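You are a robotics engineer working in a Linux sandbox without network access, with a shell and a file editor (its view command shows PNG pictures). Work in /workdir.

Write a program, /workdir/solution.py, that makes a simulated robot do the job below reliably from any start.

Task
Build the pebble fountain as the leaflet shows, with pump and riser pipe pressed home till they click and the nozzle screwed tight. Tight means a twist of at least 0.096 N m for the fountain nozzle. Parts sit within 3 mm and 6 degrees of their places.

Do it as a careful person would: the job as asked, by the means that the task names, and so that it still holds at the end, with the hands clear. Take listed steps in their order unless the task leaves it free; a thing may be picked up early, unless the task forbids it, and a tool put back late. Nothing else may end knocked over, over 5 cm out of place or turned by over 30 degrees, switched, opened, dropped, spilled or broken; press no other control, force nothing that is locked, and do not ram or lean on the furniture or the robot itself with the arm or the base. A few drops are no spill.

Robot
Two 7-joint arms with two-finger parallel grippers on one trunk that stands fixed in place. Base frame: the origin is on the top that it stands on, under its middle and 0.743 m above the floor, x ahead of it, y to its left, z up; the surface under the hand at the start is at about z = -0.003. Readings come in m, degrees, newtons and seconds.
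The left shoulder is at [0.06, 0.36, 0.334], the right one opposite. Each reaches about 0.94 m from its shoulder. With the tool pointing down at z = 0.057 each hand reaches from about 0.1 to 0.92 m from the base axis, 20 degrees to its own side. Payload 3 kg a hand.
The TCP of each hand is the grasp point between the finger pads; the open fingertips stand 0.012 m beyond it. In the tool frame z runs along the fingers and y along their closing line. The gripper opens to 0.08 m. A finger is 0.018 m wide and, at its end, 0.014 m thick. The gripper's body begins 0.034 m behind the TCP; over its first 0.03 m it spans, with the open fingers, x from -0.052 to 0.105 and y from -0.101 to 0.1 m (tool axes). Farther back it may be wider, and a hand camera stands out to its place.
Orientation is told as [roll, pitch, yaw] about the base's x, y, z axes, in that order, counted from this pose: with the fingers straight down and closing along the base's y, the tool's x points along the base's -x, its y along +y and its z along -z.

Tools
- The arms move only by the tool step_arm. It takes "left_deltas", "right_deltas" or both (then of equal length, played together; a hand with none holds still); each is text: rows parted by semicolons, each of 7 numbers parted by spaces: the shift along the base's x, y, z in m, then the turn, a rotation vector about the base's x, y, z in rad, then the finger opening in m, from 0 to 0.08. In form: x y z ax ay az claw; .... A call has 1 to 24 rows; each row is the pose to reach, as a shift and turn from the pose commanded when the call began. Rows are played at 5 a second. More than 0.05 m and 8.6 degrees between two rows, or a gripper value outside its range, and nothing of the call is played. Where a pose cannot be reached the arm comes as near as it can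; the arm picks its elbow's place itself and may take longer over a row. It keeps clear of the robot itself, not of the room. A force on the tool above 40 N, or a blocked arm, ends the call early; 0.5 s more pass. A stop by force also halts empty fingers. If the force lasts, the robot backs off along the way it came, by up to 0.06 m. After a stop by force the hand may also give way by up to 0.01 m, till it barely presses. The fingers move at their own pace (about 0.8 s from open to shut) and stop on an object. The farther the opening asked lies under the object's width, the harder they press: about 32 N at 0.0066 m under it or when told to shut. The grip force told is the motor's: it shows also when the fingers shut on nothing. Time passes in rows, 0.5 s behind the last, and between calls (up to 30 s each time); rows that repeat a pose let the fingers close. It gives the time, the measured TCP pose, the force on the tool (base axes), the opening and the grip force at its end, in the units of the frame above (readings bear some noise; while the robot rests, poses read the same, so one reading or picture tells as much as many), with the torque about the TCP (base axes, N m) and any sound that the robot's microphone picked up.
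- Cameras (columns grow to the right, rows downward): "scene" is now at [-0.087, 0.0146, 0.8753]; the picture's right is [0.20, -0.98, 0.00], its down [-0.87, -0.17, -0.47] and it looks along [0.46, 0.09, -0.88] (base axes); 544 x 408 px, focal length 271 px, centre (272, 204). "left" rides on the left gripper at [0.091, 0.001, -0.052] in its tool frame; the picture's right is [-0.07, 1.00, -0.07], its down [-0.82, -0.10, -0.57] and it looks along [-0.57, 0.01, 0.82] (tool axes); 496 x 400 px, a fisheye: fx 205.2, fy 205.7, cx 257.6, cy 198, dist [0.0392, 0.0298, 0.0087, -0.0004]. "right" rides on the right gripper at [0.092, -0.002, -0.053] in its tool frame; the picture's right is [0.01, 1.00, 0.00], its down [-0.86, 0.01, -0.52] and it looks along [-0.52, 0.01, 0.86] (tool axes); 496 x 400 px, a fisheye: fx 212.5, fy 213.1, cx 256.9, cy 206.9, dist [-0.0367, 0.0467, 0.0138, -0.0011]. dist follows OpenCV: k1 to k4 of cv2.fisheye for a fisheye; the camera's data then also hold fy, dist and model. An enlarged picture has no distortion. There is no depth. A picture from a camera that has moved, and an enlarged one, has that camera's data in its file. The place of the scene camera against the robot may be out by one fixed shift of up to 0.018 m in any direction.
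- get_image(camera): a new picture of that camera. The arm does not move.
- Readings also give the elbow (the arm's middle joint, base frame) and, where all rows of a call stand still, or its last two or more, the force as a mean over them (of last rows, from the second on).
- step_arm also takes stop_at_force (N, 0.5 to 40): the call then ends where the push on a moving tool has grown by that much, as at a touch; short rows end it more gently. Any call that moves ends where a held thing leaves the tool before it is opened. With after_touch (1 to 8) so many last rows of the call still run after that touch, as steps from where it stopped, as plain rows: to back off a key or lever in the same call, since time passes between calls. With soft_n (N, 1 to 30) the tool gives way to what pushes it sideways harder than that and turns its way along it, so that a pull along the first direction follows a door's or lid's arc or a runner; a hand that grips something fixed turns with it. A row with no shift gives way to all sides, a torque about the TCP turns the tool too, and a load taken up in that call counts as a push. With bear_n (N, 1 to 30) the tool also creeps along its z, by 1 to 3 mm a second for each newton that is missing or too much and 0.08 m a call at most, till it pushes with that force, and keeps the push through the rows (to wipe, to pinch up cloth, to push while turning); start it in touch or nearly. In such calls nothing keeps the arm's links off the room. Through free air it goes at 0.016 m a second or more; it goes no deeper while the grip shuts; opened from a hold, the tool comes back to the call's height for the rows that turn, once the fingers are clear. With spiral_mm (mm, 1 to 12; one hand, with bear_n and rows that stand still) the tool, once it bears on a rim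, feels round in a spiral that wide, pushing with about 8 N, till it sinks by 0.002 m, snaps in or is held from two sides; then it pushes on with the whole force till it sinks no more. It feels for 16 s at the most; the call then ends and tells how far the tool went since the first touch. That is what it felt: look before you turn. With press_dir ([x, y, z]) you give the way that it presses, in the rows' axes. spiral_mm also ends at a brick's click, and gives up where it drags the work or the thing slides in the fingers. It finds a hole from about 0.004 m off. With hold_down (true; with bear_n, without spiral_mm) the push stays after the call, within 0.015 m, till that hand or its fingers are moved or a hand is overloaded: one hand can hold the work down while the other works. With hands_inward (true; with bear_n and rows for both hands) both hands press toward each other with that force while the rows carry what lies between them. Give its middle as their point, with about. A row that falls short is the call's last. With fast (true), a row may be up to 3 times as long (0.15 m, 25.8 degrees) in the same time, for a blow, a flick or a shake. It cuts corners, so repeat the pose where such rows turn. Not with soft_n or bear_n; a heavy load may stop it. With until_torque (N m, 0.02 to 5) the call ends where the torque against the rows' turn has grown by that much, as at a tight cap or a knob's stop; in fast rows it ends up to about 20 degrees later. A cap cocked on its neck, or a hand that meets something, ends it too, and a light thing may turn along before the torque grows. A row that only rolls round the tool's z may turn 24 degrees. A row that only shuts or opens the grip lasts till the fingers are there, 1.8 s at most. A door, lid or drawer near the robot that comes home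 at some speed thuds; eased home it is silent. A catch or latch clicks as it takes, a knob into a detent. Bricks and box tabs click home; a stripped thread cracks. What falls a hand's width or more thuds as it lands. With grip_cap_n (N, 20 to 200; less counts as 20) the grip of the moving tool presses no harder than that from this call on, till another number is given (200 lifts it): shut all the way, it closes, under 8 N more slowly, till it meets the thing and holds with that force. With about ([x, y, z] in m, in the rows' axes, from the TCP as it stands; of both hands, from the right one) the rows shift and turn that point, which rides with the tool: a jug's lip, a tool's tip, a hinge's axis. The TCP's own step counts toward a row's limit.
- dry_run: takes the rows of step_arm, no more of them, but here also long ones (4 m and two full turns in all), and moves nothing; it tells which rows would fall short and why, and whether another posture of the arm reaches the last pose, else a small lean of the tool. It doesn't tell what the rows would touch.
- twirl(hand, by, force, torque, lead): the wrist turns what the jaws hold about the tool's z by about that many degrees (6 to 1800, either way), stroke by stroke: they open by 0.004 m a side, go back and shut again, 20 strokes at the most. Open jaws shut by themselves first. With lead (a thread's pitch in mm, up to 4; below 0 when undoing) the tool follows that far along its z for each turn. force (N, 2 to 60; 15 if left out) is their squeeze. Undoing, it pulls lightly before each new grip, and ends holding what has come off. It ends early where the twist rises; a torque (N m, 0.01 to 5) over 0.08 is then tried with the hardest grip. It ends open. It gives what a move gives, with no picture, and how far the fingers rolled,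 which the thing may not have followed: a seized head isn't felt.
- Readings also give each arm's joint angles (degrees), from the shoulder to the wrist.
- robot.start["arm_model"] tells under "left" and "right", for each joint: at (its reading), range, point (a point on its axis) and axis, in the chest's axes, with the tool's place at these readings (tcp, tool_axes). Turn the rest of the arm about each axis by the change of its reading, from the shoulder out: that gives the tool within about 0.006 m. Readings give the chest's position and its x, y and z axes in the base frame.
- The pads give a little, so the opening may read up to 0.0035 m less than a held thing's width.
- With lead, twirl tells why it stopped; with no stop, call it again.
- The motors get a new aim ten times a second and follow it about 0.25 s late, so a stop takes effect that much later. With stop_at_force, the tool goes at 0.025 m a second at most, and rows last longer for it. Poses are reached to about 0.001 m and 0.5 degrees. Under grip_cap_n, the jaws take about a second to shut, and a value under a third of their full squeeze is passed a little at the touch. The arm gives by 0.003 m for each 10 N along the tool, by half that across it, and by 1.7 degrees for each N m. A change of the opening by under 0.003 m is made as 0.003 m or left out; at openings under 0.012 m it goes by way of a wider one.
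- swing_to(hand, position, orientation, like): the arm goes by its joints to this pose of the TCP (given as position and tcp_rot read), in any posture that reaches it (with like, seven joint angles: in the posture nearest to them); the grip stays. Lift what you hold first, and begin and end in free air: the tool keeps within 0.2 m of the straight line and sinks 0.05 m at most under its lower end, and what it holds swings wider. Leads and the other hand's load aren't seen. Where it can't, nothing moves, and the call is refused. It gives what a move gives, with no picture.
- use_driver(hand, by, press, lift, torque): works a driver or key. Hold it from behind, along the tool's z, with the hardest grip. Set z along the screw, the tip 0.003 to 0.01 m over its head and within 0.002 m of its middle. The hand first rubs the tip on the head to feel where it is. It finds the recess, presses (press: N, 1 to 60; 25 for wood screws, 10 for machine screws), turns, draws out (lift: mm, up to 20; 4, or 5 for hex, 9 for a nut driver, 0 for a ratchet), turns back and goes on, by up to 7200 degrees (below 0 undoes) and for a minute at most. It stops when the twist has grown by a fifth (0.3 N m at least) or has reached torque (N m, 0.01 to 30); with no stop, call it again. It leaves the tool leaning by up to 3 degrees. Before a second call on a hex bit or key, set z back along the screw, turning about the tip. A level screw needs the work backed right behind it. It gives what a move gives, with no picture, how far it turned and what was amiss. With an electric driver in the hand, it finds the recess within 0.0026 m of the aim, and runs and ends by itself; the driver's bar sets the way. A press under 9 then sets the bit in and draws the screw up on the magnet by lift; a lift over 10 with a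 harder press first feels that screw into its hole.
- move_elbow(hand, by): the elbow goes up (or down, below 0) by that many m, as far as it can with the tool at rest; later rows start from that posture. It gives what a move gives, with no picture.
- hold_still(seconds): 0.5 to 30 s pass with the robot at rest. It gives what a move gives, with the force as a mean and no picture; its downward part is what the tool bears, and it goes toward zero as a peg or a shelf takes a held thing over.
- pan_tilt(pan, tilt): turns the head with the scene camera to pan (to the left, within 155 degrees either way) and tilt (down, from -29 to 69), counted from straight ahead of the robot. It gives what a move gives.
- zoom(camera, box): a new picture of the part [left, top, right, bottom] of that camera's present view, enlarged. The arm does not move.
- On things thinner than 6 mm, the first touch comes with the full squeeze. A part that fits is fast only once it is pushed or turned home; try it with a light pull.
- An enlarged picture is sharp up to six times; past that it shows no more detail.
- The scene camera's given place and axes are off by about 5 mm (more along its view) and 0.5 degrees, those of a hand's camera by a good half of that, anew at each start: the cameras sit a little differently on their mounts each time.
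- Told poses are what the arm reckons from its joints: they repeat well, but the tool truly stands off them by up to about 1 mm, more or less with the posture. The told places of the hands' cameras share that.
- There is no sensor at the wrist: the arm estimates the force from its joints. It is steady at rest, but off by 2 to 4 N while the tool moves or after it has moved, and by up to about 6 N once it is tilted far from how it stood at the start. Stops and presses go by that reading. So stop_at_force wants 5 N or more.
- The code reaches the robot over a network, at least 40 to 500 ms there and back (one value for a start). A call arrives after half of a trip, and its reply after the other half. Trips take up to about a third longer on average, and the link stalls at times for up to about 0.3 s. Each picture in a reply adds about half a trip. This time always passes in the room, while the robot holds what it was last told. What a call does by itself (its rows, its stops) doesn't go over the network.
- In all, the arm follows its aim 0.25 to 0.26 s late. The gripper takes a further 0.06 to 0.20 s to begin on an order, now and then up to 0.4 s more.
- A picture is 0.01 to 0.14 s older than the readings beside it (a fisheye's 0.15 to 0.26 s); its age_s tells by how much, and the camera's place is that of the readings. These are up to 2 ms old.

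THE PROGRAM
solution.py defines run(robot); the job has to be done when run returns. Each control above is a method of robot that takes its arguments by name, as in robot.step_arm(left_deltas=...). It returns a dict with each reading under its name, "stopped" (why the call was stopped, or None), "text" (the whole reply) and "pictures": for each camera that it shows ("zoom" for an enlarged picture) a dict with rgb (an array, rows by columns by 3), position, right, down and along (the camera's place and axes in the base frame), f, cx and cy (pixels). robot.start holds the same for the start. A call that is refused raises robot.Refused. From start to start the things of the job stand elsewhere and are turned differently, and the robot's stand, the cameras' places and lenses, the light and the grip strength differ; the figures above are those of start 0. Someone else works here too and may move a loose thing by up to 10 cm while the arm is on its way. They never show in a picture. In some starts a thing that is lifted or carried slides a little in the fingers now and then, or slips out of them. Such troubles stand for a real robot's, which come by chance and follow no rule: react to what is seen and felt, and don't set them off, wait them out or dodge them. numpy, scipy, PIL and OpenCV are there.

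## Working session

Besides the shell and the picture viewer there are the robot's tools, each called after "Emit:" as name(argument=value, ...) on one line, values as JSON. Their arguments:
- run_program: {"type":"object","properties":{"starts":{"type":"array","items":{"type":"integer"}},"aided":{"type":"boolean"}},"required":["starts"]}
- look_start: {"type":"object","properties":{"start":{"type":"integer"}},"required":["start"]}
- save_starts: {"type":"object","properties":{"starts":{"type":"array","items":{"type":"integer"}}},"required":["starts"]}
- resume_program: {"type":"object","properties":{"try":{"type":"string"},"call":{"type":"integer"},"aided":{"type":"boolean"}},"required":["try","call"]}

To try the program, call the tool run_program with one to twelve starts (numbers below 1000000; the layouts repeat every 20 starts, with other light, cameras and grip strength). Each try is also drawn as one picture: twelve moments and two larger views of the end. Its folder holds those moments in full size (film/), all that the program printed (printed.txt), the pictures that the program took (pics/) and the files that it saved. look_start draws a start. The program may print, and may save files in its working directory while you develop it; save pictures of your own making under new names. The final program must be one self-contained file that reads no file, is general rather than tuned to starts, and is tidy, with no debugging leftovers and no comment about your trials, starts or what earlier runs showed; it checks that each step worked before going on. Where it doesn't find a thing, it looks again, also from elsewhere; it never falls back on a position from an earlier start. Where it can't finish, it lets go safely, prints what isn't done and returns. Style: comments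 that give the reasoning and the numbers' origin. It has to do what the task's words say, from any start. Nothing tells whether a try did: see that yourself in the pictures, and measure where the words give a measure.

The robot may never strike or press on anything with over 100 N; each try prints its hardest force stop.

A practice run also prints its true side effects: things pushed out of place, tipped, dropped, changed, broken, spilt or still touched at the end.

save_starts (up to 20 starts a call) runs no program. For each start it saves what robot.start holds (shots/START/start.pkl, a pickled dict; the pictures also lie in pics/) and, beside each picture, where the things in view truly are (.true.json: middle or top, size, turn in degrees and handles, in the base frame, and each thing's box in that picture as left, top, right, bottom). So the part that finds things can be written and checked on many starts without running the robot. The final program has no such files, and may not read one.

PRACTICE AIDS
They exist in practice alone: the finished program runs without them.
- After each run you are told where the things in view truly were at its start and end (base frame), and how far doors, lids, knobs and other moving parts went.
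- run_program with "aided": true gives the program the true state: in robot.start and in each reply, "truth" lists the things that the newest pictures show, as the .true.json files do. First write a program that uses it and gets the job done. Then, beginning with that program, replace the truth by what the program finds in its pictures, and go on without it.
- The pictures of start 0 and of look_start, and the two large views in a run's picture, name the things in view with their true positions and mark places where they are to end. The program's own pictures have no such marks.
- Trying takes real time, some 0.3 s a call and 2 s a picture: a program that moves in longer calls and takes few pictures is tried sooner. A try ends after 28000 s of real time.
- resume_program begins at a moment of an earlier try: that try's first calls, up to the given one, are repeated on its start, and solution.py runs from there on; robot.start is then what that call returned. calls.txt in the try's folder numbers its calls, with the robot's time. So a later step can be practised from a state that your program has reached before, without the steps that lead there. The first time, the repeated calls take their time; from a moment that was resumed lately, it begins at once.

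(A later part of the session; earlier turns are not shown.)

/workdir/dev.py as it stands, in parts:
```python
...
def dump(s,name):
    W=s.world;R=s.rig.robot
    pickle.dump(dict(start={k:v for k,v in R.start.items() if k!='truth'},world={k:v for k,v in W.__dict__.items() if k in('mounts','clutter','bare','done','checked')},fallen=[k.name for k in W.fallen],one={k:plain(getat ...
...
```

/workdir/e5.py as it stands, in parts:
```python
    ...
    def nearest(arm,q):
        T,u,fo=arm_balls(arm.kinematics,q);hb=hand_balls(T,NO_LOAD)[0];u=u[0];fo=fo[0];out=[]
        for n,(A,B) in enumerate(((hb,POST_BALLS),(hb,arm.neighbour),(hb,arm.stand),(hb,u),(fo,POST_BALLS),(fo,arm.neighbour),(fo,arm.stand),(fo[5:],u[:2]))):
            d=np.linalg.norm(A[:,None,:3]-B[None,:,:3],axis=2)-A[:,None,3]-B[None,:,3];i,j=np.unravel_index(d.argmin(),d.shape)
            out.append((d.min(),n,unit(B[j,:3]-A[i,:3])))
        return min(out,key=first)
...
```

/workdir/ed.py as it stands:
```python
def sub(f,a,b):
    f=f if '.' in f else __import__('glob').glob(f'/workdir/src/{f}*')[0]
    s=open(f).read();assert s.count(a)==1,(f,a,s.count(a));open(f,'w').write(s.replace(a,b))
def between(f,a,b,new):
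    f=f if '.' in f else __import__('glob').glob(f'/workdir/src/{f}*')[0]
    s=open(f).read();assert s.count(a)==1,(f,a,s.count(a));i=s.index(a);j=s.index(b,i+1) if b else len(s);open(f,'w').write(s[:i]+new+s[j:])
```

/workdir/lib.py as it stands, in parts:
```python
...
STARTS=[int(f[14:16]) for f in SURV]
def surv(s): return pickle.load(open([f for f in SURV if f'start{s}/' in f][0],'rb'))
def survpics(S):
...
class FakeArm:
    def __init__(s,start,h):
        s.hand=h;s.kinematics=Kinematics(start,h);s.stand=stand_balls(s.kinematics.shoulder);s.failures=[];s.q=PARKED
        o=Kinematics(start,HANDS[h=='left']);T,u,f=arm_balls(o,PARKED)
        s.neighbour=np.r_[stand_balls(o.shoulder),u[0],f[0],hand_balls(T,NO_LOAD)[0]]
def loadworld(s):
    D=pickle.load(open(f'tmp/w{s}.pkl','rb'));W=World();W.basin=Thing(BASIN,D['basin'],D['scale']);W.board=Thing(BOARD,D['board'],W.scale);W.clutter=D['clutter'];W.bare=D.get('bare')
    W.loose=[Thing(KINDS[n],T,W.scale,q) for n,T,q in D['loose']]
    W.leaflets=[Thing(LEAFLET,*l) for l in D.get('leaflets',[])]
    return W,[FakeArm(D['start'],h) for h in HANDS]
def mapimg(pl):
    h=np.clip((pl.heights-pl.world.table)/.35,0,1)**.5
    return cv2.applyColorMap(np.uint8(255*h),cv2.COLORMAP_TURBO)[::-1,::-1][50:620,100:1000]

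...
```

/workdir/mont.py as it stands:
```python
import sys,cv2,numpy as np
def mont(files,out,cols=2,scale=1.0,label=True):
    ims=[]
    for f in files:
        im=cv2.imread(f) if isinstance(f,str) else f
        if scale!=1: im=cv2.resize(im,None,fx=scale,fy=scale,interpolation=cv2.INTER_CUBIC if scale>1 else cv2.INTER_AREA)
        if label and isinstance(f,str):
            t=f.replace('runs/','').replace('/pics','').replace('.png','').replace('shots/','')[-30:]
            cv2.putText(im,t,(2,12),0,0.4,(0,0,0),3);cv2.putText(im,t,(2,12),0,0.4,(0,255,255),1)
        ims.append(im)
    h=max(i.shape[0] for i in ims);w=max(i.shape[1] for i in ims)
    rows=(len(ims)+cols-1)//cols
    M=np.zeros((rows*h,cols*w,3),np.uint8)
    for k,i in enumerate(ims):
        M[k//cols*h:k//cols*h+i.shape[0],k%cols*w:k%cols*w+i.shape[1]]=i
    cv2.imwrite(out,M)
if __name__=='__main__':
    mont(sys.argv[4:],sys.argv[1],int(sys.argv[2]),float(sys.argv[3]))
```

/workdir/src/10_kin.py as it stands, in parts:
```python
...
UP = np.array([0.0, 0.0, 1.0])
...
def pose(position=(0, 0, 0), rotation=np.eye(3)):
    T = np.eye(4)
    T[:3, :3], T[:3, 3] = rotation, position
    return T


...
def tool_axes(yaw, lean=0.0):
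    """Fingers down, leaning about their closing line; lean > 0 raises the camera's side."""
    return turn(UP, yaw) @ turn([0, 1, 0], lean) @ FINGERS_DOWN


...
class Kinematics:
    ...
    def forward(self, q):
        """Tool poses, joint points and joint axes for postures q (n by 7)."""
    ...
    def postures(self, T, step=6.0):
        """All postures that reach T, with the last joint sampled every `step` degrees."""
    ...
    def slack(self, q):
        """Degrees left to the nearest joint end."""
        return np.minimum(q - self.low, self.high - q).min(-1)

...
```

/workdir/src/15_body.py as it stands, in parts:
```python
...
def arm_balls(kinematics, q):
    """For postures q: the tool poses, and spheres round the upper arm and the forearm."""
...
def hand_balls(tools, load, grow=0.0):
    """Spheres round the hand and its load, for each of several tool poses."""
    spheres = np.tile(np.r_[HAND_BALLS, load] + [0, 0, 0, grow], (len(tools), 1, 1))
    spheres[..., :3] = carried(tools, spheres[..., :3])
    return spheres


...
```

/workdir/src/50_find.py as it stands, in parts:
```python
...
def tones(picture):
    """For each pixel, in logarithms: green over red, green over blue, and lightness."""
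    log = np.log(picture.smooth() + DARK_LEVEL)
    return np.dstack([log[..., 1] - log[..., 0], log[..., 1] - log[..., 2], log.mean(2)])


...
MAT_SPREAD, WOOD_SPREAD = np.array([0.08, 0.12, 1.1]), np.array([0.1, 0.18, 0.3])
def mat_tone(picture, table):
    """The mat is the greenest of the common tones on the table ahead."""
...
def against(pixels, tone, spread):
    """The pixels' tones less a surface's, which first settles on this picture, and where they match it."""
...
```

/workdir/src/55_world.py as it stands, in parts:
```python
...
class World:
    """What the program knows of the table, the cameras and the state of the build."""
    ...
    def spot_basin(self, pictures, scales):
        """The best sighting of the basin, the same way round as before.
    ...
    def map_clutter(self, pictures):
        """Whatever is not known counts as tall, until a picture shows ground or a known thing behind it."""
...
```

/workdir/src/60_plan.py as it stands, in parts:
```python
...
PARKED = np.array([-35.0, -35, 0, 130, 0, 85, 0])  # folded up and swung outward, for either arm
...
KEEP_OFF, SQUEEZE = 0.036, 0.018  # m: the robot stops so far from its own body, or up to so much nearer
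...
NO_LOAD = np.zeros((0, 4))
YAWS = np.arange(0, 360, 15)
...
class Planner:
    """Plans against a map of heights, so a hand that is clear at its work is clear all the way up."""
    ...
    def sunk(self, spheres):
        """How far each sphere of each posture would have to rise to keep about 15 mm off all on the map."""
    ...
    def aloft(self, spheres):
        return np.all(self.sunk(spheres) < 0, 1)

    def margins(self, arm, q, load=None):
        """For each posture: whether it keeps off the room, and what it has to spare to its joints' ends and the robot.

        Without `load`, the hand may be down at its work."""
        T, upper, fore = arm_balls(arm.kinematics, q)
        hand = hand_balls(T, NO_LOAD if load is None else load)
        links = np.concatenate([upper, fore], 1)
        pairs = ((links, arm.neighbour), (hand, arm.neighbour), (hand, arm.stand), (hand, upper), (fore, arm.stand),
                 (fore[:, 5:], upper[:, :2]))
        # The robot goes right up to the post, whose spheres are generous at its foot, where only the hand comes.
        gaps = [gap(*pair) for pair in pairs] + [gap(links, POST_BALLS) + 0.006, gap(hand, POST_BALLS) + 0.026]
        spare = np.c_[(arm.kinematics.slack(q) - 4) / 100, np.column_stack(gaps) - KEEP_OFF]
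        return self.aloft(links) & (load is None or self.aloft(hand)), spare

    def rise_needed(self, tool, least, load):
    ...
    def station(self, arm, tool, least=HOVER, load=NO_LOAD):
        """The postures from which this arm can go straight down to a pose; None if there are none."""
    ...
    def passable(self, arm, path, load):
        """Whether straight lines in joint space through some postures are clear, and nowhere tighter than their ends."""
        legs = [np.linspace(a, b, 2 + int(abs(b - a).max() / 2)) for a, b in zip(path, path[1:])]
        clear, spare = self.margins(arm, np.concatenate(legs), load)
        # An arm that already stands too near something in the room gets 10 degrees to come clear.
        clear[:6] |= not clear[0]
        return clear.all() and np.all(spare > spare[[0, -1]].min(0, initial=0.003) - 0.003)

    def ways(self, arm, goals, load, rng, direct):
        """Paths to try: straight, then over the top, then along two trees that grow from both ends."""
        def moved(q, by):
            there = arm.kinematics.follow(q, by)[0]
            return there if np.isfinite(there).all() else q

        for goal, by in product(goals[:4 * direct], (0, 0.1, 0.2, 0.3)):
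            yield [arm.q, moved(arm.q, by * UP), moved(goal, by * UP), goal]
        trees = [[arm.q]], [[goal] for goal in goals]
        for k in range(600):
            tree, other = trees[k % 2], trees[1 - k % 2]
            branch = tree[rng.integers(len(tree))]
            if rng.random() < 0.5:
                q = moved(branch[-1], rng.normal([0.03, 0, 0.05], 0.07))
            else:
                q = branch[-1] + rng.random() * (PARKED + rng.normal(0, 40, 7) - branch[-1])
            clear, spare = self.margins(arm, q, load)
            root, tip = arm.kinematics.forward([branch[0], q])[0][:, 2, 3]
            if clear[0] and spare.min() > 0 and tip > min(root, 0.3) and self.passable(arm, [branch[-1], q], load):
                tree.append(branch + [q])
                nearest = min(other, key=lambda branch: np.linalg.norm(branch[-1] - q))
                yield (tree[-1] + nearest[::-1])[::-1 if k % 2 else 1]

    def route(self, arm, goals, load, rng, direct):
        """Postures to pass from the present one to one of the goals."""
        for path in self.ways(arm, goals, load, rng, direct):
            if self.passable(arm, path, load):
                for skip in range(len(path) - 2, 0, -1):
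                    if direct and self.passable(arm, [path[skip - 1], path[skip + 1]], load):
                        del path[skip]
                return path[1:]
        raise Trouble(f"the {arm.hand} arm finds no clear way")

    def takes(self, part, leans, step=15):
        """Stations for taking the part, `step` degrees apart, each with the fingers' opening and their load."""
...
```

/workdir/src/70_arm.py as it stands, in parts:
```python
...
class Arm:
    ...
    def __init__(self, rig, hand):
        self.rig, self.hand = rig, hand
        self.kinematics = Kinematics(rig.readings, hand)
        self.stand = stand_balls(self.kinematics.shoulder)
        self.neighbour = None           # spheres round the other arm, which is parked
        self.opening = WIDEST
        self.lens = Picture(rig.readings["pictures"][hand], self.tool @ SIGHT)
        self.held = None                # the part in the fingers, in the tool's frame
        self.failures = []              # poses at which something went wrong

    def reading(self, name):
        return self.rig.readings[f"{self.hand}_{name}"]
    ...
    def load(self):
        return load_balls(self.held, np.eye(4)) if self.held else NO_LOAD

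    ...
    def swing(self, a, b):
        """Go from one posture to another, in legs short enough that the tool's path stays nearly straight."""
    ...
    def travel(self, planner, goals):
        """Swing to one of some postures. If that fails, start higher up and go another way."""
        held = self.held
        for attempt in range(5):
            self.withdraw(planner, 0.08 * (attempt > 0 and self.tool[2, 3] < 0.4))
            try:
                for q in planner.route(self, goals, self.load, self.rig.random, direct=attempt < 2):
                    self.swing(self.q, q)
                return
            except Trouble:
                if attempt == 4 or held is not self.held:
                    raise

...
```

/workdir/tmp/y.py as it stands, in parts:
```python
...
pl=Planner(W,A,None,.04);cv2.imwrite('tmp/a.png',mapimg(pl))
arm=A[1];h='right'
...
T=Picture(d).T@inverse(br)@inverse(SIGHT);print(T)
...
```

```bash
cd /workdir && sed -i '/^for q in s.postures/,$d' tmp/y.py && cat >> tmp/y.py <<'E'
arm.q=np.array([119.84,14.85,-66.22,91.96,8.28,81.77,45.21])
Q=np.linspace(arm.q,PARKED,16);c,sp=pl.margins(arm,Q,NO_LOAD);T,u,f=arm_balls(arm.kinematics,Q)
for i in range(16): print(c[i],sp[i].min().round(3),T[i,:3,3],pl.sunk(np.concatenate([u,f],1))[i].max().round(2),pl.sunk(hand_balls(T,NO_LOAD))[i].max().round(2))
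P=list(pl.ways(arm,[PARKED],NO_LOAD,rng,True));print(len(P),[len(p) for p in P[::20]])
E
./py tmp/y.py | tail -18
```

```text
 [106.55  35.73 -47.71 115.04  29.94  43.98  34.  ]] 2.8522461232931735
True 0.104 [0.36 0.16 0.45] -0.25 -0.35
True 0.147 [0.42 0.11 0.44] -0.01 -0.18
True 0.176 [0.46 0.05 0.43] -0.01 -0.09
True 0.203 [ 0.5  -0.01  0.43] -0.01 -0.08
True 0.221 [ 0.52 -0.07  0.43] -0.01 -0.07
False 0.214 [ 0.54 -0.13  0.43] 8.35 -0.07
False 0.205 [ 0.55 -0.19  0.43] 8.35 -0.08
True 0.198 [ 0.55 -0.24  0.44] -0.17 -0.08
True 0.192 [ 0.54 -0.3   0.45] -0.01 -0.09
True 0.189 [ 0.53 -0.35  0.45] -0.18 -0.1
True 0.188 [ 0.51 -0.4   0.46] -0.19 -0.1
True 0.189 [ 0.49 -0.44  0.47] -0.2 -0.11
True 0.192 [ 0.46 -0.48  0.47] -0.2 -0.12
True 0.198 [ 0.43 -0.52  0.48] -0.21 -0.12
True 0.176 [ 0.39 -0.55  0.48] -0.21 -0.13
True 0.147 [ 0.36 -0.57  0.48] -0.21 -0.13
414 [4, 7, 8, 9, 12, 7, 8, 11, 9, 9, 7, 11, 8, 15, 6, 11, 12, 15, 13, 16, 10]
```

View /workdir/tmp/a.png

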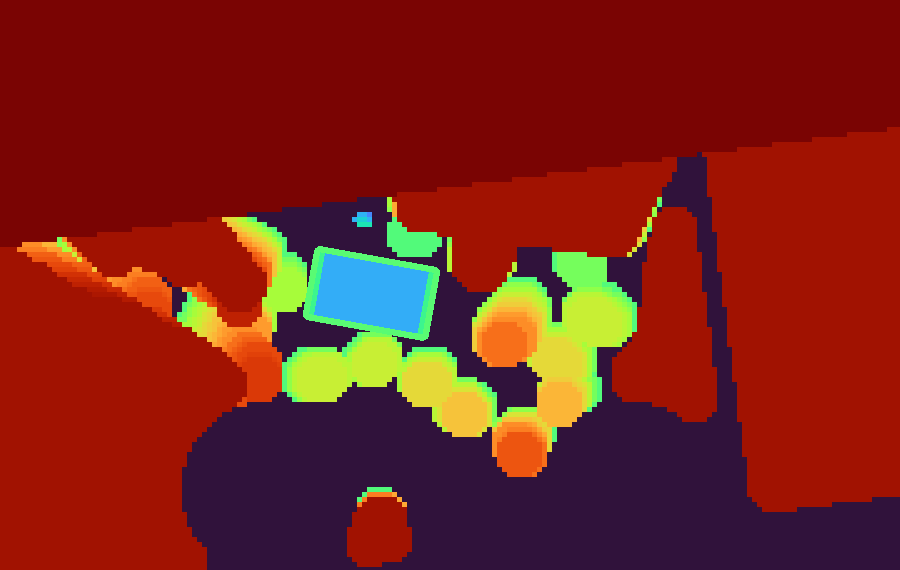

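```bash
cd /workdir && sed -i '/^for i in range(16)/d' tmp/y.py && cat >> tmp/y.py <<'E'
print(sum(pl.passable(arm,p,NO_LOAD) for p in P))
for path in P[5::40]:
    ok=[pl.passable(arm,[a,b],NO_LOAD) for a,b in zip(path,path[1:])]
    k=ok.index(False) if False in ok else 0
    Q=np.linspace(path[k],path[k+1],30);c,sp=pl.margins(arm,Q,NO_LOAD)
    print(np.array(ok,int),path[k].round(),path[k+1].round(),c.mean(),sp.min().round(2))
E
./py tmp/y.py | tail -13
```

```text
414 [4, 7, 8, 9, 12, 7, 8, 11, 9, 9, 7, 11, 8, 15, 6, 11, 12, 15, 13, 16, 10]
0
[1 0] [ 96.  39. -55.  59.  26.  95.  42.] [-35. -35.   0. 130.   0.  85.   0.] 0.5333333333333333 0.01
[1 1 1 1 0 1 1 1] [ 93.  31. -59.  61.  21. 100.  35.] [-33. -10.   6.  76.   1. 114.   9.] 0.43333333333333335 0.09
[1 1 0 1 1 1 1] [ 85. -19. -47. 109.   8. 101.  40.] [-54. -37.  10. 110.  18.  84.  34.] 0.9333333333333333 0.11
[1 1 1 0 1 1 1 1 1 1] [ 96.  39. -55.  59.  26.  95.  42.] [ -5. -19.  21. 116.  11.  74.  28.] 0.43333333333333335 0.01
[1 1 1 0 1 1 1 1 1 1] [ 91.  28. -60.  61.  22. 101.  33.] [-25. -13. -23. 113.  28.  96.  19.] 0.43333333333333335 0.12
[1 1 1 1 1 0 1 1 1 1 1 1] [ 94.  31. -60.  60.  22. 100.  35.] [-25. -13. -23. 113.  28.  96.  19.] 0.43333333333333335 0.08
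[1 1 0 1 1 1 1 1 1 1 1] [132. -12. -67. 110. -17.  76.  62.] [ 19. -65. -30. 151.   5.  76.  19.] 0.9333333333333333 0.11
[1 1 0 1 1 1 1 1 1 1 1 1] [ 78.  21. -43.  71.  10. 103.  24.] [-25.  -2.   9.  89. -24. 112.  31.] 0.2 0.16
[1 1 0 1 1 1 1 1 1 1] [ 78.  21. -43.  71.  10. 103.  24.] [-57. -19.  11.  78.  20. 106.  37.] 0.4666666666666667 0.16
[1 1 0 1 1 1 1 1 1 1 1 1 1] [ 78.  21. -43.  71.  10. 103.  24.] [-29.  -3.   6.  73. -30. 124.  16.] 0.3333333333333333 0.16
[1 1 1 1 1 1 0 1 1 1 1 1 1 1 1 1] [ 84.  18. -55.  72.  21.  94.  35.] [  6. -38. -50.  55.  26. 123.  -0.] 0.7666666666666667 0.17
```

```bash
cd /workdir && cat t9.py; cat t8.py; ls tmp/w*.pkl | wc -l; cat ed.py
```

```text
# calibration view feasibility on all layouts, from the survey's first head picture
exec(open('lib.py').read())
from multiprocessing import Pool
cv2.setNumThreads(1)
ST=pickle.load(open(glob.glob('runs/043*77/s*.pkl')[0],'rb'))['start']
def one(s):
    S=surv(s);P=survpics(S);p=P[0];p.tints,p.bare=against(tones(p),mat_tone(p,0),MAT_SPREAD)
    W=World();W.basin=W.spot_basin([p],BASIN_SCALES);W.map_clutter([p]);A=[FakeArm(S['start'],h) for h in HANDS]
    pl=Planner(W,A,berth=.04);out=[]
    if len(sys.argv)==2: cv2.imwrite('tmp/a.png',mapimg(pl))
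    for a in A:
        st=ST;tool=pose(st[a.hand+'_position'],Rotation.from_euler('xyz',st[a.hand+'_tcp_rot'],degrees=True).as_matrix()@FINGERS_DOWN)
        lens=Picture(st['pictures'][a.hand],tool@SIGHT)
        def can(d,lean,yaws):
            back=pose(-apply(SIGHT@lens.bracket,d*UP))
            Z=[z for z in (pl.station(a,pose(W.basin.place,tool_axes(y,lean))@back,0) for y in yaws) if z]
            if not Z: return '--'
            z=min(Z,key=lambda z:z.strain+30*z.rise);return '%.0f/%.0f'%(z.strain,100*z.rise)
        out.append(a.hand[0]+' '+can(.3,35,YAWS[::2])+' | '+' | '.join(' '.join(can(d,l,120*v+np.arange(-30,31,15)) for d,l in((.22,0),(.27,15),(.3,35))) for v in(1,2,3)))
    print(s,W.basin.place[:2],*out,sep='  ',flush=True)
with Pool(2) as p: p.map(one,[int(a) for a in sys.argv[1:]] or STARTS,1)
exec(open('lib.py').read())
from multiprocessing import Pool
cv2.setNumThreads(1)
def one(s):
    W,A=loadworld(s);t=time.time();out=[];ims=[]
    for i,st in enumerate(STEPS):
        W.done=i;seat=W.seated(st);c=[p for p in W.loose if p.kind is st[0]]
        m=None
        for tag,how in (('','fitting'),('S','staging')):
            for p in c:
                pl=Planner(W,A,p);m=getattr(pl,how)(p,seat)
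                if m: break
            if m: break
        if m: out.append(tag+m.take.arm.hand[0]+'%.0f'%(180-tilt_of(m.take.tool))+':%.0f'%m.cost)
        else:
            out.append('XX'+st[0].name[:4]);im=mapimg(Planner(W,A)).copy();u=np.array([1100-1-100,700-1-50])-((p.place[:2]-MAP_FROM)/FINE)[::-1]
            im=cv2.getRectSubPix(im,(200,200),tuple(u));cv2.putText(im,'%d %s'%(s,p.kind.name),(5,15),0,.5,(255,255,255));ims.append(im)
        W.loose.remove(p)
    print(s,'%.0fs'%(time.time()-t),' '.join(out),flush=True);return ims
with Pool(2) as p: ims=sum(p.map(one,[int(a) for a in sys.argv[1:]] or STARTS,1),[])
if ims: mont(ims,'tmp/a.png',7,.9)
18
def sub(f,a,b):
    f=f if '.' in f else __import__('glob').glob(f'/workdir/src/{f}*')[0]
    s=open(f).read();assert s.count(a)==1,(f,a,s.count(a));open(f,'w').write(s.replace(a,b))
def between(f,a,b,new):
    f=f if '.' in f else __import__('glob').glob(f'/workdir/src/{f}*')[0]
    s=open(f).read();assert s.count(a)==1,(f,a,s.count(a));i=s.index(a);j=s.index(b,i+1) if b else len(s);open(f,'w').write(s[:i]+new+s[j:])
```

```bash
cd /workdir && cat > t10.py <<'E'
# routing benchmark: postures from which the direct ways to PARKED fail
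exec(open('lib.py').read())
from multiprocessing import Pool
cv2.setNumThreads(1)
def cases(s):
    f=f'tmp/route{s}.pkl'
    S=surv(s);P=survpics(S);p=P[0];p.tints,p.bare=against(tones(p),mat_tone(p,0),MAT_SPREAD)
    W0=World();W0.basin=W0.spot_basin([p],[1]);W0.map_clutter([p]);W,A=loadworld(s)
    pls=[Planner(W0,A,berth=.04),Planner(W,A)];rng=np.random.default_rng(s)
    if not os.path.exists(f):
        out=[]
        c0=[(0,z,NO_LOAD) for a in A for y in YAWS[::2] for l in(0,35) for z in [pls[0].station(a,pose(W0.basin.place+.15*UP,tool_axes(y,l)),0)] if z]
        c1=[(1,z,ld) for p in W.loose for z,o,ld in Planner(W,A,p).takes(p,(0,45),90)]
        for c in (c0,c1):
            hard=[(k,A.index(z.arm),q,ld) for k,z,ld in c if z.strain<10 for q in z.postures[::3] if not any(pls[k].passable(setattr(z.arm,'q',q) or z.arm,p,ld) for p in islice((setattr(z.arm,'q',q) or pls[k]).ways(z.arm,[PARKED],ld,rng,True),4))]
            out+=[hard[i] for i in rng.permutation(len(hard))[:5]]
        pickle.dump(out,open(f,'wb'))
    res=[]
    for k,i,q,ld in pickle.load(open(f,'rb')):
        A[i].q=q;t=time.time()
        try: r=pls[k].route(A[i],[PARKED],ld,rng,True);L=sum(abs(a-b).max() for a,b in zip([q]+r,r))
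        except Trouble: L=0
        res.append((k,L,time.time()-t))
        if not L and len(sys.argv)>1: print(s,k,i,q.round(),A[i].kinematics.forward(q)[0][0,:3,3],*pls[k].margins(A[i],q,ld))
    return res
with Pool(2) as p: R=np.array(sum(p.map(cases,STARTS,1),[]))
for k in(0,1):
    r=R[R[:,0]==k];ok=r[:,1]>0;print(k,'n',len(r),'fail',(~ok).sum(),'len %.0f'%r[ok,1].mean(),'t %.2f'%r[ok,2].mean(),'tfail',r[~ok,2].sum().round())
E
time ./py t10.py
```

```text
0 n 85 fail 19 len 191 t 0.26 tfail 66.0
1 n 90 fail 12 len 159 t 0.17 tfail 54.0
real	2m56.255s
user	5m45.363s
sys	0m2.378s
```

```bash
cd /workdir && cat > tmp/e.py <<'E'
from ed import *
between('60','        for k in range(600):','    def route(','''        for k in range(1000):
            tree, other = trees[k % 2], trees[1 - k % 2]
            branch = tree[rng.integers(len(tree))]
            if rng.random() < 0.4:
                q = moved(branch[-1], rng.normal([0, 0, 0.04], 0.07))
            else:  # folded up, an arm has room to turn any way
                folded = PARKED + np.r_[rng.uniform(-30, 110), rng.normal(0, 50 * rng.random(), 6)]
                branch = nearest(tree, folded) if rng.random() < 0.5 else branch
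                q = branch[-1] + min(1, 1.3 * rng.random()) * (folded - branch[-1])
            clear, spare = self.margins(arm, q, load)
            root, tip = arm.kinematics.forward([branch[0], q])[0][:, 2, 3]
            if clear[0] and spare.min() > 0 and tip > min(root, 0.3) and self.passable(arm, [branch[-1], q], load):
                tree.append(branch + [q])
                yield (tree[-1] + nearest(other, q)[::-1])[::-1 if k % 2 else 1]

''')
sub('60','''        for goal, by in product(goals[:4 * direct]''','''        def nearest(tree, q):
            return min(tree, key=lambda branch: np.linalg.norm(branch[-1] - q))

        for goal, by in product(goals[:4 * direct]''')
E
./py tmp/e.py; time ./py t10.py v | cut -c1-200
```

```text
44 1 1 [-146.  -50. -150.   95.   60.    7.   80.] [0.46 0.28 0.1 ] [ True] [[0.1  0.16 0.21 0.5  0.42 0.19 0.28 0.19 0.34]]
46 1 0 [ -82.   10.   66.  157.  153.  -21. -153.] [0.27 0.45 0.1 ] [ True] [[ 0.07  0.49  0.59 -0.02  0.05  0.07  0.03  0.24  0.32]]
47 1 0 [ -50.   16.   36.  142.  159.  -26. -173.] [0.35 0.46 0.1 ] [ True] [[0.01 0.46 0.59 0.09 0.13 0.14 0.12 0.23 0.35]]
48 0 1 [-159.  -13. -147.  107.   -8.   63. -183.] [0.43 0.12 0.32] [ True] [[0.01 0.22 0.17 0.44 0.41 0.22 0.28 0.19 0.36]]
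48 1 0 [-131.  -57. -155.   68.  -25.   59. -194.] [ 0.38 -0.33  0.1 ] [ True] [[0.05 0.05 0.11 0.58 0.44 0.18 0.37 0.16 0.35]]
52 0 1 [ 108.   28.  -48.  122.   31.   43. -140.] [0.34 0.14 0.15] [ True] [[0.48 0.06 0.13 0.36 0.33 0.21 0.2  0.06 0.25]]
52 0 1 [108.  28. -48. 122.  31.  43. -50.] [0.34 0.14 0.15] [ True] [[0.48 0.06 0.12 0.36 0.33 0.21 0.2  0.06 0.22]]
52 0 1 [117.  16. -59. 119.  17.  54.  19.] [0.34 0.14 0.25] [ True] [[0.43 0.11 0.09 0.36 0.32 0.22 0.22 0.11 0.24]]
52 0 1 [108.  28. -48. 122.  31.  43.  40.] [0.34 0.14 0.15] [ True] [[0.48 0.06 0.13 0.36 0.33 0.21 0.2  0.06 0.21]]
52 1 0 [-156.  -36. -141.  113.  -34.   42. -186.] [ 0.35 -0.17  0.11] [ True] [[0.04 0.12 0.11 0.43 0.4  0.2  0.23 0.19 0.22]]
55 0 0 [-131.  -61. -158.   40.  -17.  116.    3.] [ 0.42 -0.19  0.22] [ True] [[0.02 0.14 0.14 0.49 0.28 0.18 0.41 0.16 0.37]]
56 1 0 [-151.  -76. -115.   75. -114.   82.  -71.] [ 0.45 -0.32  0.11] [ True] [[0.09 0.06 0.15 0.55 0.4  0.17 0.32 0.19 0.35]]
58 0 1 [119.  34. -63. 125.  43.  47.  88.] [0.36 0.1  0.15] [ True] [[0.27 0.09 0.15 0.33 0.3  0.2  0.17 0.03 0.21]]
58 0 0 [-72.  10. 117. 152. 138.   1.  25.] [0.36 0.1  0.16] [ True] [[0.18 0.29 0.31 0.16 0.12 0.13 0.07 0.19 0.21]]
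58 1 0 [  28.   12.  -48.  151. -156.  -23.   33.] [0.31 0.42 0.1 ] [ True] [[0.04 0.44 0.57 0.03 0.06 0.1  0.07 0.19 0.3 ]]
42 0 0 [ 88.  33. -45. 110.  29.  84.  -2.] [ 0.37 -0.03  0.15] [ True] [[0.6  0.17 0.21 0.32 0.3  0.2  0.24 0.09 0.26]]
45 0 0 [ 118.  -62.  -65.  141.  -54.   82. -188.] [0.38 0.09 0.3 ] [ True] [[0.17 0.35 0.29 0.22 0.16 0.18 0.1  0.24 0.28]]
45 0 1 [ 95.  22. -40. 126.  22.  39. 100.] [0.38 0.09 0.15] [ True] [[0.15 0.12 0.17 0.34 0.32 0.21 0.2  0.1  0.23]]
45 0 1 [ 112.   27.  -58.  143.  -24.  -10. -122.] [0.38 0.09 0.15] [ True] [[0.19 0.17 0.15 0.31 0.27 0.17 0.13 0.06 0.23]]
45 0 1 [113.  25. -55. 135. -39.  17. -80.] [0.38 0.09 0.15] [ True] [[0.35 0.11 0.13 0.32 0.28 0.19 0.14 0.07 0.23]]
45 0 0 [ 95.  -8. -43. 126. -25.  90. -29.] [0.38 0.09 0.32] [ True] [[0.44 0.25 0.26 0.25 0.21 0.22 0.21 0.21 0.28]]
45 1 0 [-149.  -70. -140.   59.    1.   82.   61.] [ 0.38 -0.27  0.1 ] [ True] [[0.11 0.21 0.13 0.51 0.38 0.17 0.4  0.19 0.31]]
49 0 1 [ 77.  12. -29. 136.  10.  34.  40.] [0.41 0.01 0.15] [ True] [[0.34 0.2  0.25 0.31 0.29 0.22 0.18 0.17 0.24]]
49 0 0 [ 84.  17. -39. 103.   1.  97. -18.] [0.41 0.01 0.3 ] [ True] [[0.67 0.21 0.22 0.34 0.29 0.21 0.3  0.15 0.33]]
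49 1 0 [ -35.   12.   40.  149.  160.  -23. -148.] [0.33 0.36 0.1 ] [ True] [[-0.    0.45  0.5   0.05  0.09  0.11  0.08  0.21  0.27]]
53 0 1 [ 91.  40. -43. 100.  35.  89.   4.] [0.33 0.11 0.15] [ True] [[0.55 0.11 0.14 0.37 0.33 0.2  0.27 0.06 0.25]]
54 1 0 [-46.  15.  46. 146. 154. -26.  13.] [0.35 0.4  0.1 ] [ True] [[0.03 0.46 0.55 0.08 0.11 0.13 0.1  0.22 0.3 ]]
54 1 0 [-132.  -43. -152.   95.  -25.   48.  -94.] [ 0.28 -0.28  0.1 ] [ True] [[ 0.08 -0.    0.06  0.47  0.4   0.2   0.3   0.16  0.25]]
57 0 1 [ 81.  45. -32.  77.   1.  92. -39.] [0.44 0.14 0.2 ] [ True] [[0.5  0.08 0.16 0.46 0.36 0.19 0.37 0.08 0.33]]
57 1 0 [-87.  56.  72. 151. 156. -25. -85.] [0.3  0.28 0.11] [ True] [[0.04 0.5  0.48 0.02 0.04 0.08 0.05 0.24 0.29]]
59 1 0 [ 101.   60.  -80.  148. -146.  -25.   62.] [0.37 0.37 0.12] [ True] [[0.04 0.2  0.51 0.08 0.06 0.12 0.07 0.03 0.3 ]]
0 n 85 fail 18 len 186 t 0.25 tfail 105.0
1 n 90 fail 13 len 175 t 0.15 tfail 96.0
real	2m3.886s
user	3m58.578s
sys	0m0.902s
```

```bash
cd /workdir && cat > tmp/y.py <<'E'
from lib import *
s=49
S=surv(s);P=survpics(S);p=P[0];p.tints,p.bare=against(tones(p),mat_tone(p,0),MAT_SPREAD)
W0=World();W0.basin=W0.spot_basin([p],[1]);W0.map_clutter([p]);W,A=loadworld(s)
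pl=Planner(W0,A,berth=.04);arm=A[1];arm.q=np.array([77.,12,-29,136,10,34,40]);cv2.imwrite('tmp/a.png',mapimg(pl))
for a,b in((arm.q,PARKED+[90,0,0,0,0,0,0]),(PARKED+[90,0,0,0,0,0,0],PARKED)):
    Q=np.linspace(a,b,10);c,sp=pl.margins(arm,Q,NO_LOAD);T,u,f=arm_balls(arm.kinematics,Q);L=np.concatenate([u,f],1);K=pl.sunk(L)
    for i in range(10): print(c[i],sp[i].min().round(3),T[i,:3,3],K[i].argmax(),K[i].max().round(2),L[i,K[i].argmax()],pl.sunk(hand_balls(T,NO_LOAD))[i].max().round(2))
E
./py tmp/y.py
```

```text
True 0.166 [0.4  0.01 0.15] 0 -0.01 [ 0.12 -0.37  0.33  0.07] -0.03
False 0.184 [0.39 0.02 0.18] 0 0.01 [ 0.12 -0.38  0.33  0.07] -0.09
False 0.191 [0.38 0.03 0.22] 0 0.01 [ 0.12 -0.38  0.33  0.07] -0.13
False 0.185 [0.36 0.03 0.26] 0 0.01 [ 0.12 -0.38  0.33  0.07] -0.17
False 0.179 [0.35 0.02 0.3 ] 0 0.01 [ 0.12 -0.38  0.33  0.07] -0.21
True 0.182 [0.34 0.01 0.34] 0 -0.01 [ 0.11 -0.39  0.33  0.07] -0.25
True 0.193 [0.32 0.   0.38] 0 -0.01 [ 0.11 -0.39  0.33  0.07] -0.26
True 0.185 [ 0.31 -0.02  0.42] 0 -0.01 [ 0.11 -0.39  0.33  0.07] -0.27
True 0.169 [ 0.29 -0.04  0.45] 0 -0.01 [ 0.11 -0.39  0.33  0.07] -0.28
True 0.155 [ 0.27 -0.06  0.48] 0 -0.01 [ 0.11 -0.39  0.33  0.07] -0.29
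True 0.155 [ 0.27 -0.06  0.48] 0 -0.01 [ 0.11 -0.39  0.33  0.07] -0.29
True 0.175 [ 0.32 -0.1   0.48] 0 -0.25 [ 0.1  -0.4   0.33  0.07] -0.27
True 0.191 [ 0.36 -0.15  0.48] 0 -0.25 [ 0.09 -0.41  0.33  0.07] -0.27
True 0.188 [ 0.39 -0.21  0.48] 0 -0.25 [ 0.09 -0.41  0.33  0.07] -0.19
True 0.188 [ 0.41 -0.27  0.48] 18 -0.23 [ 0.41 -0.27  0.6   0.05] -0.14
True 0.189 [ 0.42 -0.33  0.48] 18 -0.21 [ 0.42 -0.33  0.6   0.05] -0.13
True 0.186 [ 0.42 -0.39  0.48] 18 -0.22 [ 0.42 -0.39  0.6   0.05] -0.13
True 0.172 [ 0.41 -0.45  0.48] 0 -0.25 [ 0.04 -0.42  0.33  0.07] -0.17
True 0.162 [ 0.39 -0.51  0.48] 18 -0.22 [ 0.39 -0.51  0.6   0.05] -0.13
True 0.147 [ 0.36 -0.57  0.48] 18 -0.21 [ 0.36 -0.57  0.6   0.05] -0.13
```

```bash
cd /workdir && cat > tmp/e.py <<'E'
from ed import *
sub('60','''        return self.aloft(links) & (load''','''        return self.aloft(links[:, 2:]) & (load''')
sub('60','''        spare = np.c_[(arm.kinematics.slack(q) - 4) / 100, np.column_stack(gaps) - KEEP_OFF]
''','''        spare = np.c_[(arm.kinematics.slack(q) - 4) / 100, np.column_stack(gaps) - KEEP_OFF]
        # The first two spheres are the shoulder, which only turns on the spot.
''')
E
./py tmp/e.py; time ./py t10.py v | cut -c1-90
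```

```text
45 1 0 [-149.  -70. -140.   59.    1.   82.   61.] [ 0.38 -0.27  0.1 ] [ True] [[0.11 0.21
46 1 0 [ -82.   10.   66.  157.  153.  -21. -153.] [0.27 0.45 0.1 ] [ True] [[ 0.07  0.49 
48 0 1 [-159.  -13. -147.  107.   -8.   63. -183.] [0.43 0.12 0.32] [ True] [[0.01 0.22 0.
48 1 0 [-131.  -57. -155.   68.  -25.   59. -194.] [ 0.38 -0.33  0.1 ] [ True] [[0.05 0.05
54 1 0 [-46.  15.  46. 146. 154. -26.  13.] [0.35 0.4  0.1 ] [ True] [[0.03 0.46 0.55 0.08
54 1 0 [-132.  -43. -152.   95.  -25.   48.  -94.] [ 0.28 -0.28  0.1 ] [ True] [[ 0.08 -0.
59 1 0 [ 101.   60.  -80.  148. -146.  -25.   62.] [0.37 0.37 0.12] [ True] [[0.04 0.2  0.
0 n 85 fail 2 len 185 t 0.23 tfail 11.0
1 n 90 fail 12 len 171 t 0.15 tfail 86.0
real	1m10.644s
user	2m18.123s
sys	0m0.815s
```

```bash
cd /workdir && cat > tmp/e.py <<'E'
from ed import *
sub('60','''        for k in range(1000):
''','''        for q in arm.trail[::-1]:  # the way by which it came may be the only way out
            if self.passable(arm, [trees[0][-1][-1], q], load):
                trees[0].append(trees[0][-1] + [q])
        for k in range(800):
''')
sub('70','''        self.failures = []              # poses at which something went wrong
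''','''        self.failures = []              # poses at which something went wrong
        self.trail = []                 # the postures from which its latest swings began
''')
sub('70','''                    self.swing(self.q, q)
                return''','''                    self.trail = self.trail[-11:] + [self.q]
                    self.swing(self.q, q)
                return''')
sub('lib.py',"s.failures=[];","s.failures=[];s.trail=[];")
E
./py tmp/e.py; for s in 81 82 83 85 87; do echo "--- $s"; grep -E "^!!|^==|in plan|in kinds" runs/045*$s/log.txt | cut -c1-110; ls runs/045*$s/t*.pkl | xargs -n1 basename | tr '\n' ' '; done
```

```text
--- 81
== step 0 pump call 91 cpu 47 loose 19
!! dev drop
== step 0 pump call 136 cpu 95 loose 19
  in kinds [0.56 0.36 0.32] 0.0
== step 1 filter call 168 cpu 98 loose 18
!! dev drop
== step 1 filter call 212 cpu 132 loose 18
  in kinds [0.94 0.41 0.66] -0.0
== step 2 filter call 242 cpu 134 loose 17
  in plan 16.8 lay left lean 0 [ 0.53  0.05 -0.  ] [ 0.62  0.37 -0.  ] 2s
  in kinds [0.13 0.9  0.3 ] -0.0
  in plan 15.4 lay left lean 0 [ 0.53  0.05 -0.  ] [ 0.67  0.33 -0.  ] 1s
!! dev drop
== step 2 filter call 288 cpu 172 loose 17
!! no filter can be reached
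== step 2 filter call 325 cpu 216 loose 17
  in plan 23.5 lay left lean 45 [ 0.34 -0.02 -0.  ] [ 0.62  0.37 -0.  ] 4s
!! the filter is no longer where it was
== step 2 filter call 368 cpu 263 loose 17
  in plan 17.4 lay left lean 10 [ 0.39 -0.09 -0.  ] [ 0.62  0.37 -0.  ] 4s
!! the filter is no longer where it was
== step 2 filter call 411 cpu 306 loose 17
  in plan 35.0 drag left lean 0 [ 0.38 -0.07 -0.  ] [ 0.37 -0.04 -0.  ] 1s
!! the filter is no longer where it was
t107.pkl t183.pkl t260.pkl t288.pkl t330.pkl t373.pkl t416.pkl --- 82
== step 0 pump call 85 cpu 48 loose 19
!! dev drop
== step 0 pump call 129 cpu 96 loose 19
  in kinds [0.64 0.27 0.16] -0.0
== step 1 filter call 158 cpu 98 loose 18
  in plan 16.7 stand left lean 10 [ 0.11  0.19 -0.01] [ 0.64  0.31 -0.01] 9s
  in plan 17.4 drag right lean 25 [ 0.11  0.18 -0.01] [ 0.14  0.18 -0.01] 4s
  in plan 15.2 stand left lean 10 [ 0.14  0.18 -0.01] [ 0.64  0.31 -0.01] 4s
  in plan 14.3 stand left lean 10 [ 0.14  0.18 -0.01] [ 0.64  0.31 -0.01] 4s
!! dev drop
== step 1 filter call 227 cpu 160 loose 18
  in plan 11.0 stand left lean 30 [0.39 0.18 0.  ] [ 0.64  0.31 -0.01] 3s
  in kinds [0.24 0.85 0.43] 0.0
  in plan 19.5 lay left lean 10 [0.39 0.18 0.  ] [ 0.62  0.36 -0.01] 4s
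  in kinds [0.27 0.89 0.55] 0.0
  in plan 15.1 lay left lean 10 [ 0.62  0.36 -0.01] [ 0.62  0.36 -0.01] 2s
  in kinds [0.49 0.94 0.58] 0.0
  in plan 14.9 lay left lean 10 [ 0.62  0.36 -0.01] [ 0.62  0.36 -0.01] 2s
  in plan 15.1 lay left lean 10 [ 0.62  0.36 -0.01] [ 0.62  0.36 -0.01] 2s
  in kinds [0.49 0.93 0.6 ] 0.0
  in plan 14.9 lay left lean 10 [ 0.62  0.36 -0.01] [ 0.62  0.36 -0.01] 2s
  in plan 15.1 lay left lean 10 [ 0.62  0.36 -0.01] [ 0.62  0.36 -0.01] 2s
  in kinds [0.48 0.94 0.59] 0.0
  in plan 14.8 lay left lean 10 [ 0.62  0.36 -0.01] [ 0.62  0.36 -0.01] 2s
  in plan 15.1 lay left lean 10 [ 0.62  0.36 -0.01] [ 0.62  0.36 -0.01] 2s
  in kinds [0.48 0.94 0.58] 0.0
  in plan 14.9 lay left lean 10 [ 0.62  0.36 -0.01] [ 0.62  0.36 -0.01] 2s
  in plan 15.1 lay left lean 10 [ 0.62  0.36 -0.01] [ 0.62  0.36 -0.01] 2s
  in kinds [0.45 0.94 0.59] 0.0
  in plan 14.9 lay left lean 10 [ 0.62  0.36 -0.01] [ 0.62  0.36 -0.01] 2s
!! no hand gets a good hold of the filter
== step 1 filter call 400 cpu 229 loose 18
  in plan 15.8 stand left lean 10 [ 0.61  0.35 -0.01] [ 0.33 -0.39 -0.01] 6s
  in kinds [0.3  0.91 0.56] -0.0
  in plan 18.6 lay left lean 10 [ 0.62  0.36 -0.01] [ 0.33 -0.39 -0.01] 3s
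  in plan 20.1 lay left lean 10 [ 0.33 -0.39 -0.01] [ 0.33 -0.39 -0.01] 7s
  in kinds [0.4  0.89 0.57] -0.0
  in plan 20.1 lay left lean 10 [ 0.33 -0.39 -0.01] [ 0.33 -0.39 -0.01] 7s
  in plan 20.1 lay left lean 10 [ 0.33 -0.39 -0.01] [ 0.33 -0.39 -0.01] 7s
  in kinds [0.41 0.87 0.57] -0.0
  in plan 20.1 lay left lean 10 [ 0.33 -0.39 -0.01] [ 0.33 -0.39 -0.01] 7s
  in plan 20.1 lay left lean 10 [ 0.33 -0.39 -0.01] [ 0.33 -0.39 -0.01] 7s
  in kinds [0.4  0.88 0.55] -0.0
  in plan 20.1 lay left lean 10 [ 0.33 -0.39 -0.01] [ 0.33 -0.39 -0.01] 7s
  in plan 20.1 lay left lean 10 [ 0.33 -0.39 -0.01] [ 0.33 -0.39 -0.01] 7s
  in kinds [0.42 0.89 0.58] -0.0
  in plan 20.1 lay left lean 10 [ 0.33 -0.39 -0.01] [ 0.33 -0.39 -0.01] 7s
  in plan 20.1 lay left lean 10 [ 0.33 -0.39 -0.01] [ 0.33 -0.39 -0.01] 7s
  in kinds [0.4  0.89 0.56] -0.0
  in plan 20.1 lay left lean 10 [ 0.33 -0.39 -0.01] [ 0.33 -0.39 -0.01] 6s
!! no hand gets a good hold of the filter
== step 1 filter call 566 cpu 343 loose 18
  in plan 11.7 stand right lean 30 [ 0.33 -0.39 -0.01] [ 0.66  0.16 -0.01] 3s
  in kinds [0.19 0.91 0.32] 0.0
  in plan 10.4 stand right lean 30 [ 0.33 -0.39 -0.01] [ 0.66  0.16 -0.01] 1s
  in kinds [0.87 0.35 0.54] -0.0
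== step 2 filter call 623 cpu 348 loose 17
  in plan 17.6 drag right lean 60 [ 0.18 -0.44 -0.01] [ 0.21 -0.44 -0.01] 4s
  in kinds [0.92 0.39 0.64] -0.0
  in plan 16.7 drag right lean 60 [ 0.18 -0.44 -0.01] [ 0.21 -0.44 -0.01] 4s
  in plan 16.6 drag right lean 60 [ 0.21 -0.44 -0.01] [ 0.24 -0.44 -0.01] 4s
!! the filter is no longer where it was
== step 2 filter call 670 cpu 393 loose 17
  in plan 17.6 drag right lean 60 [ 0.18 -0.44 -0.01] [ 0.21 -0.44 -0.01] 4s
  in kinds [0.93 0.4  0.63] 0.0
  in plan 16.7 drag right lean 60 [ 0.18 -0.44 -0.01] [ 0.21 -0.44 -0.01] 4s
  in plan 16.6 drag right lean 60 [ 0.21 -0.44 -0.01] [ 0.24 -0.44 -0.01] 4s
!! the filter is no longer where it was
== step 2 filter call 715 cpu 439 loose 17
  in plan 17.6 drag right lean 60 [ 0.18 -0.44 -0.01] [ 0.21 -0.44 -0.01] 4s
  in kinds [0.94 0.41 0.66] 0.0
  in plan 16.7 drag right lean 60 [ 0.18 -0.44 -0.01] [ 0.21 -0.44 -0.01] 4s
  in plan 16.6 drag right lean 60 [ 0.21 -0.44 -0.01] [ 0.24 -0.44 -0.01] 4s
!! the filter is no longer where it was
== step 2 filter call 760 cpu 483 loose 17
  in plan 17.6 drag right lean 60 [ 0.18 -0.44 -0.01] [ 0.21 -0.44 -0.01] 4s
  in kinds [0.95 0.39 0.65] 0.0
  in plan 16.7 drag right lean 60 [ 0.18 -0.44 -0.01] [ 0.21 -0.44 -0.01] 4s
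  in plan 16.6 drag right lean 60 [ 0.21 -0.44 -0.01] [ 0.24 -0.44 -0.01] 4s
!! the filter is no longer where it was
== step 2 filter call 805 cpu 531 loose 17
  in plan 17.6 drag right lean 60 [ 0.18 -0.44 -0.01] [ 0.21 -0.44 -0.01] 4s
  in kinds [0.93 0.39 0.69] 0.0
  in plan 16.7 drag right lean 60 [ 0.18 -0.44 -0.01] [ 0.21 -0.44 -0.01] 4s
  in plan 16.6 drag right lean 60 [ 0.21 -0.44 -0.01] [ 0.24 -0.44 -0.01] 4s
!! the filter is no longer where it was
t100.pkl t198.pkl t370.pkl t536.pkl t642.pkl t687.pkl t732.pkl t777.pkl t822.pkl --- 83
== step 0 pump call 82 cpu 47 loose 19
!! dev drop
== step 0 pump call 130 cpu 95 loose 19
  in plan 15.0 stand right lean 30 [ 0.5  -0.14 -0.  ] [ 0.65  0.05 -0.  ] 2s
  in kinds [0.68 0.31 0.23] 0.0
  in plan 13.8 stand right lean 30 [ 0.5  -0.14 -0.  ] [ 0.65  0.05 -0.  ] 1s
  in kinds [0.64 0.32 0.16] -0.0
== step 1 filter call 187 cpu 101 loose 18
!! dev drop
== step 1 filter call 234 cpu 138 loose 18
  in plan 17.5 stand left lean 30 [ 0.16  0.07 -0.  ] [ 0.26  0.07 -0.  ] 7s
!! the filter is no longer where it was
== step 1 filter call 268 cpu 179 loose 18
  in plan 17.5 stand left lean 30 [ 0.16  0.07 -0.  ] [ 0.26  0.07 -0.  ] 7s
!! the filter is no longer where it was
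== step 1 filter call 303 cpu 222 loose 18
  in plan 17.5 stand left lean 30 [ 0.16  0.07 -0.  ] [ 0.26  0.07 -0.  ] 7s
!! the filter is no longer where it was
== step 1 filter call 339 cpu 265 loose 18
  in plan 17.5 stand left lean 30 [ 0.16  0.07 -0.  ] [ 0.26  0.07 -0.  ] 7s
!! the filter is no longer where it was
t205.pkl t238.pkl t273.pkl t309.pkl t345.pkl t99.pkl --- 85
== step 0 pump call 86 cpu 45 loose 19
!! dev drop
== step 0 pump call 131 cpu 92 loose 19
  in kinds [0.62 0.24 0.27] -0.0
== step 1 filter call 162 cpu 94 loose 18
  in plan 10.2 stand right lean 0 [ 0.14  0.06 -0.01] [ 0.42 -0.4  -0.01] 2s
  in plan 10.2 stand right lean 0 [ 0.14  0.06 -0.01] [ 0.42 -0.4  -0.01] 0s
!! dev drop
== step 1 filter call 207 cpu 134 loose 18
  in plan 14.4 stand left lean 10 [ 0.12 -0.19 -0.01] [ 0.2   0.09 -0.01] 11s
  in kinds [0.92 0.4  0.54] 0.0
  in plan 13.0 stand left lean 10 [ 0.12 -0.19 -0.01] [ 0.2   0.09 -0.01] 3s
  in kinds [0.92 0.15 0.25] -0.0
== step 2 filter call 264 cpu 150 loose 17
  in plan 22.3 lay right lean 20 [ 0.12 -0.05 -0.01] [ 0.42 -0.41 -0.01] 7s
  in kinds [0.43 0.8  0.45] 0.0
  in plan 20.0 lay left lean 10 [ 0.12 -0.05 -0.01] [ 0.71  0.23 -0.01] 7s
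  in kinds [0.36 0.87 0.59] 0.0
!! dev drop
== step 2 filter call 320 cpu 201 loose 17
  in plan 35.5 drag left lean 45 [ 0.07 -0.08 -0.01] [ 0.1  -0.08 -0.01] 2s
  in kinds [0.41 0.68 0.37] -0.0
  in plan 34.2 drag left lean 45 [ 0.07 -0.08 -0.01] [ 0.1  -0.08 -0.01] 2s
  in plan 22.3 lay left lean 20 [ 0.1  -0.08 -0.01] [ 0.42 -0.4  -0.01] 7s
  in kinds [0.51 0.86 0.32] -0.0
  in plan 21.2 lay left lean 20 [ 0.1  -0.08 -0.01] [ 0.42 -0.4  -0.01] 7s
  in plan 12.1 stand right lean 30 [ 0.42 -0.4  -0.01] [ 0.2   0.09 -0.01] 2s
  in kinds [0.37 0.93 0.33] -0.0
  in plan 11.1 stand right lean 30 [ 0.42 -0.4  -0.01] [ 0.2   0.09 -0.01] 0s
  in kinds [0.91 0.17 0.25] -0.0
== step 3 pipe call 416 cpu 226 loose 16
!! dev drop
== step 3 pipe call 462 cpu 266 loose 16
!! no pipe can be reached
== step 3 pipe call 498 cpu 310 loose 16
!! no pipe can be reached
== step 3 pipe call 535 cpu 358 loose 16
!! no pipe can be reached
== step 3 pipe call 571 cpu 408 loose 16
!! no pipe can be reached
t102.pkl t178.pkl t290.pkl t433.pkl t462.pkl t498.pkl t535.pkl t571.pkl --- 87
== step 0 pump call 82 cpu 43 loose 19
  in plan 16.0 stand left lean 10 [ 0.19  0.23 -0.  ] [ 0.68  0.34 -0.  ] 3s
  in plan 15.1 stand left lean 10 [ 0.19  0.23 -0.  ] [ 0.68  0.34 -0.  ] 3s
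!! dev drop
== step 0 pump call 126 cpu 93 loose 19
  in plan 15.8 stand left lean 10 [ 0.19  0.23 -0.  ] [ 0.68  0.34 -0.  ] 3s
  in kinds [0.66 0.43 0.36] -0.0
  in plan 15.4 stand left lean 10 [ 0.19  0.23 -0.  ] [ 0.68  0.34 -0.  ] 3s
  in kinds [0.74 0.29 0.32] -0.0
== step 1 filter call 185 cpu 106 loose 18
!! dev drop
== step 1 filter call 228 cpu 142 loose 18
  in plan 34.9 drag left lean 45 [ 0.54  0.22 -0.  ] [ 0.57  0.22 -0.  ] 3s
  in kinds [0.15 0.73 0.43] -0.0
  in plan 33.8 drag left lean 45 [ 0.54  0.22 -0.  ] [ 0.57  0.22 -0.  ] 1s
  in plan 10.5 stand left lean 30 [ 0.57  0.22 -0.  ] [ 0.68  0.34 -0.  ] 1s
  in kinds [0.21 0.79 0.22] -0.0
  in plan 9.3 stand left lean 30 [ 0.57  0.22 -0.  ] [ 0.68  0.34 -0.  ] 1s
  in kinds [0.81 0.4  0.55] 0.0
== step 2 filter call 291 cpu 150 loose 17
  in plan 34.4 drag left lean 0 [ 0.5   0.12 -0.  ] [ 0.53  0.12 -0.  ] 1s
  in kinds [0.88 0.4  0.41] 0.0
  in kinds [0.92 0.43 0.59] -0.0
!! dev drop
== step 2 filter call 340 cpu 185 loose 17
!! no filter can be reached
== step 2 filter call 372 cpu 220 loose 17
!! no filter can be reached
== step 2 filter call 404 cpu 257 loose 17
!! no filter can be reached
== step 2 filter call 443 cpu 297 loose 17
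!! no filter can be reached
t200.pkl t311.pkl t340.pkl t372.pkl t404.pkl t443.pkl t97.pkl 
```

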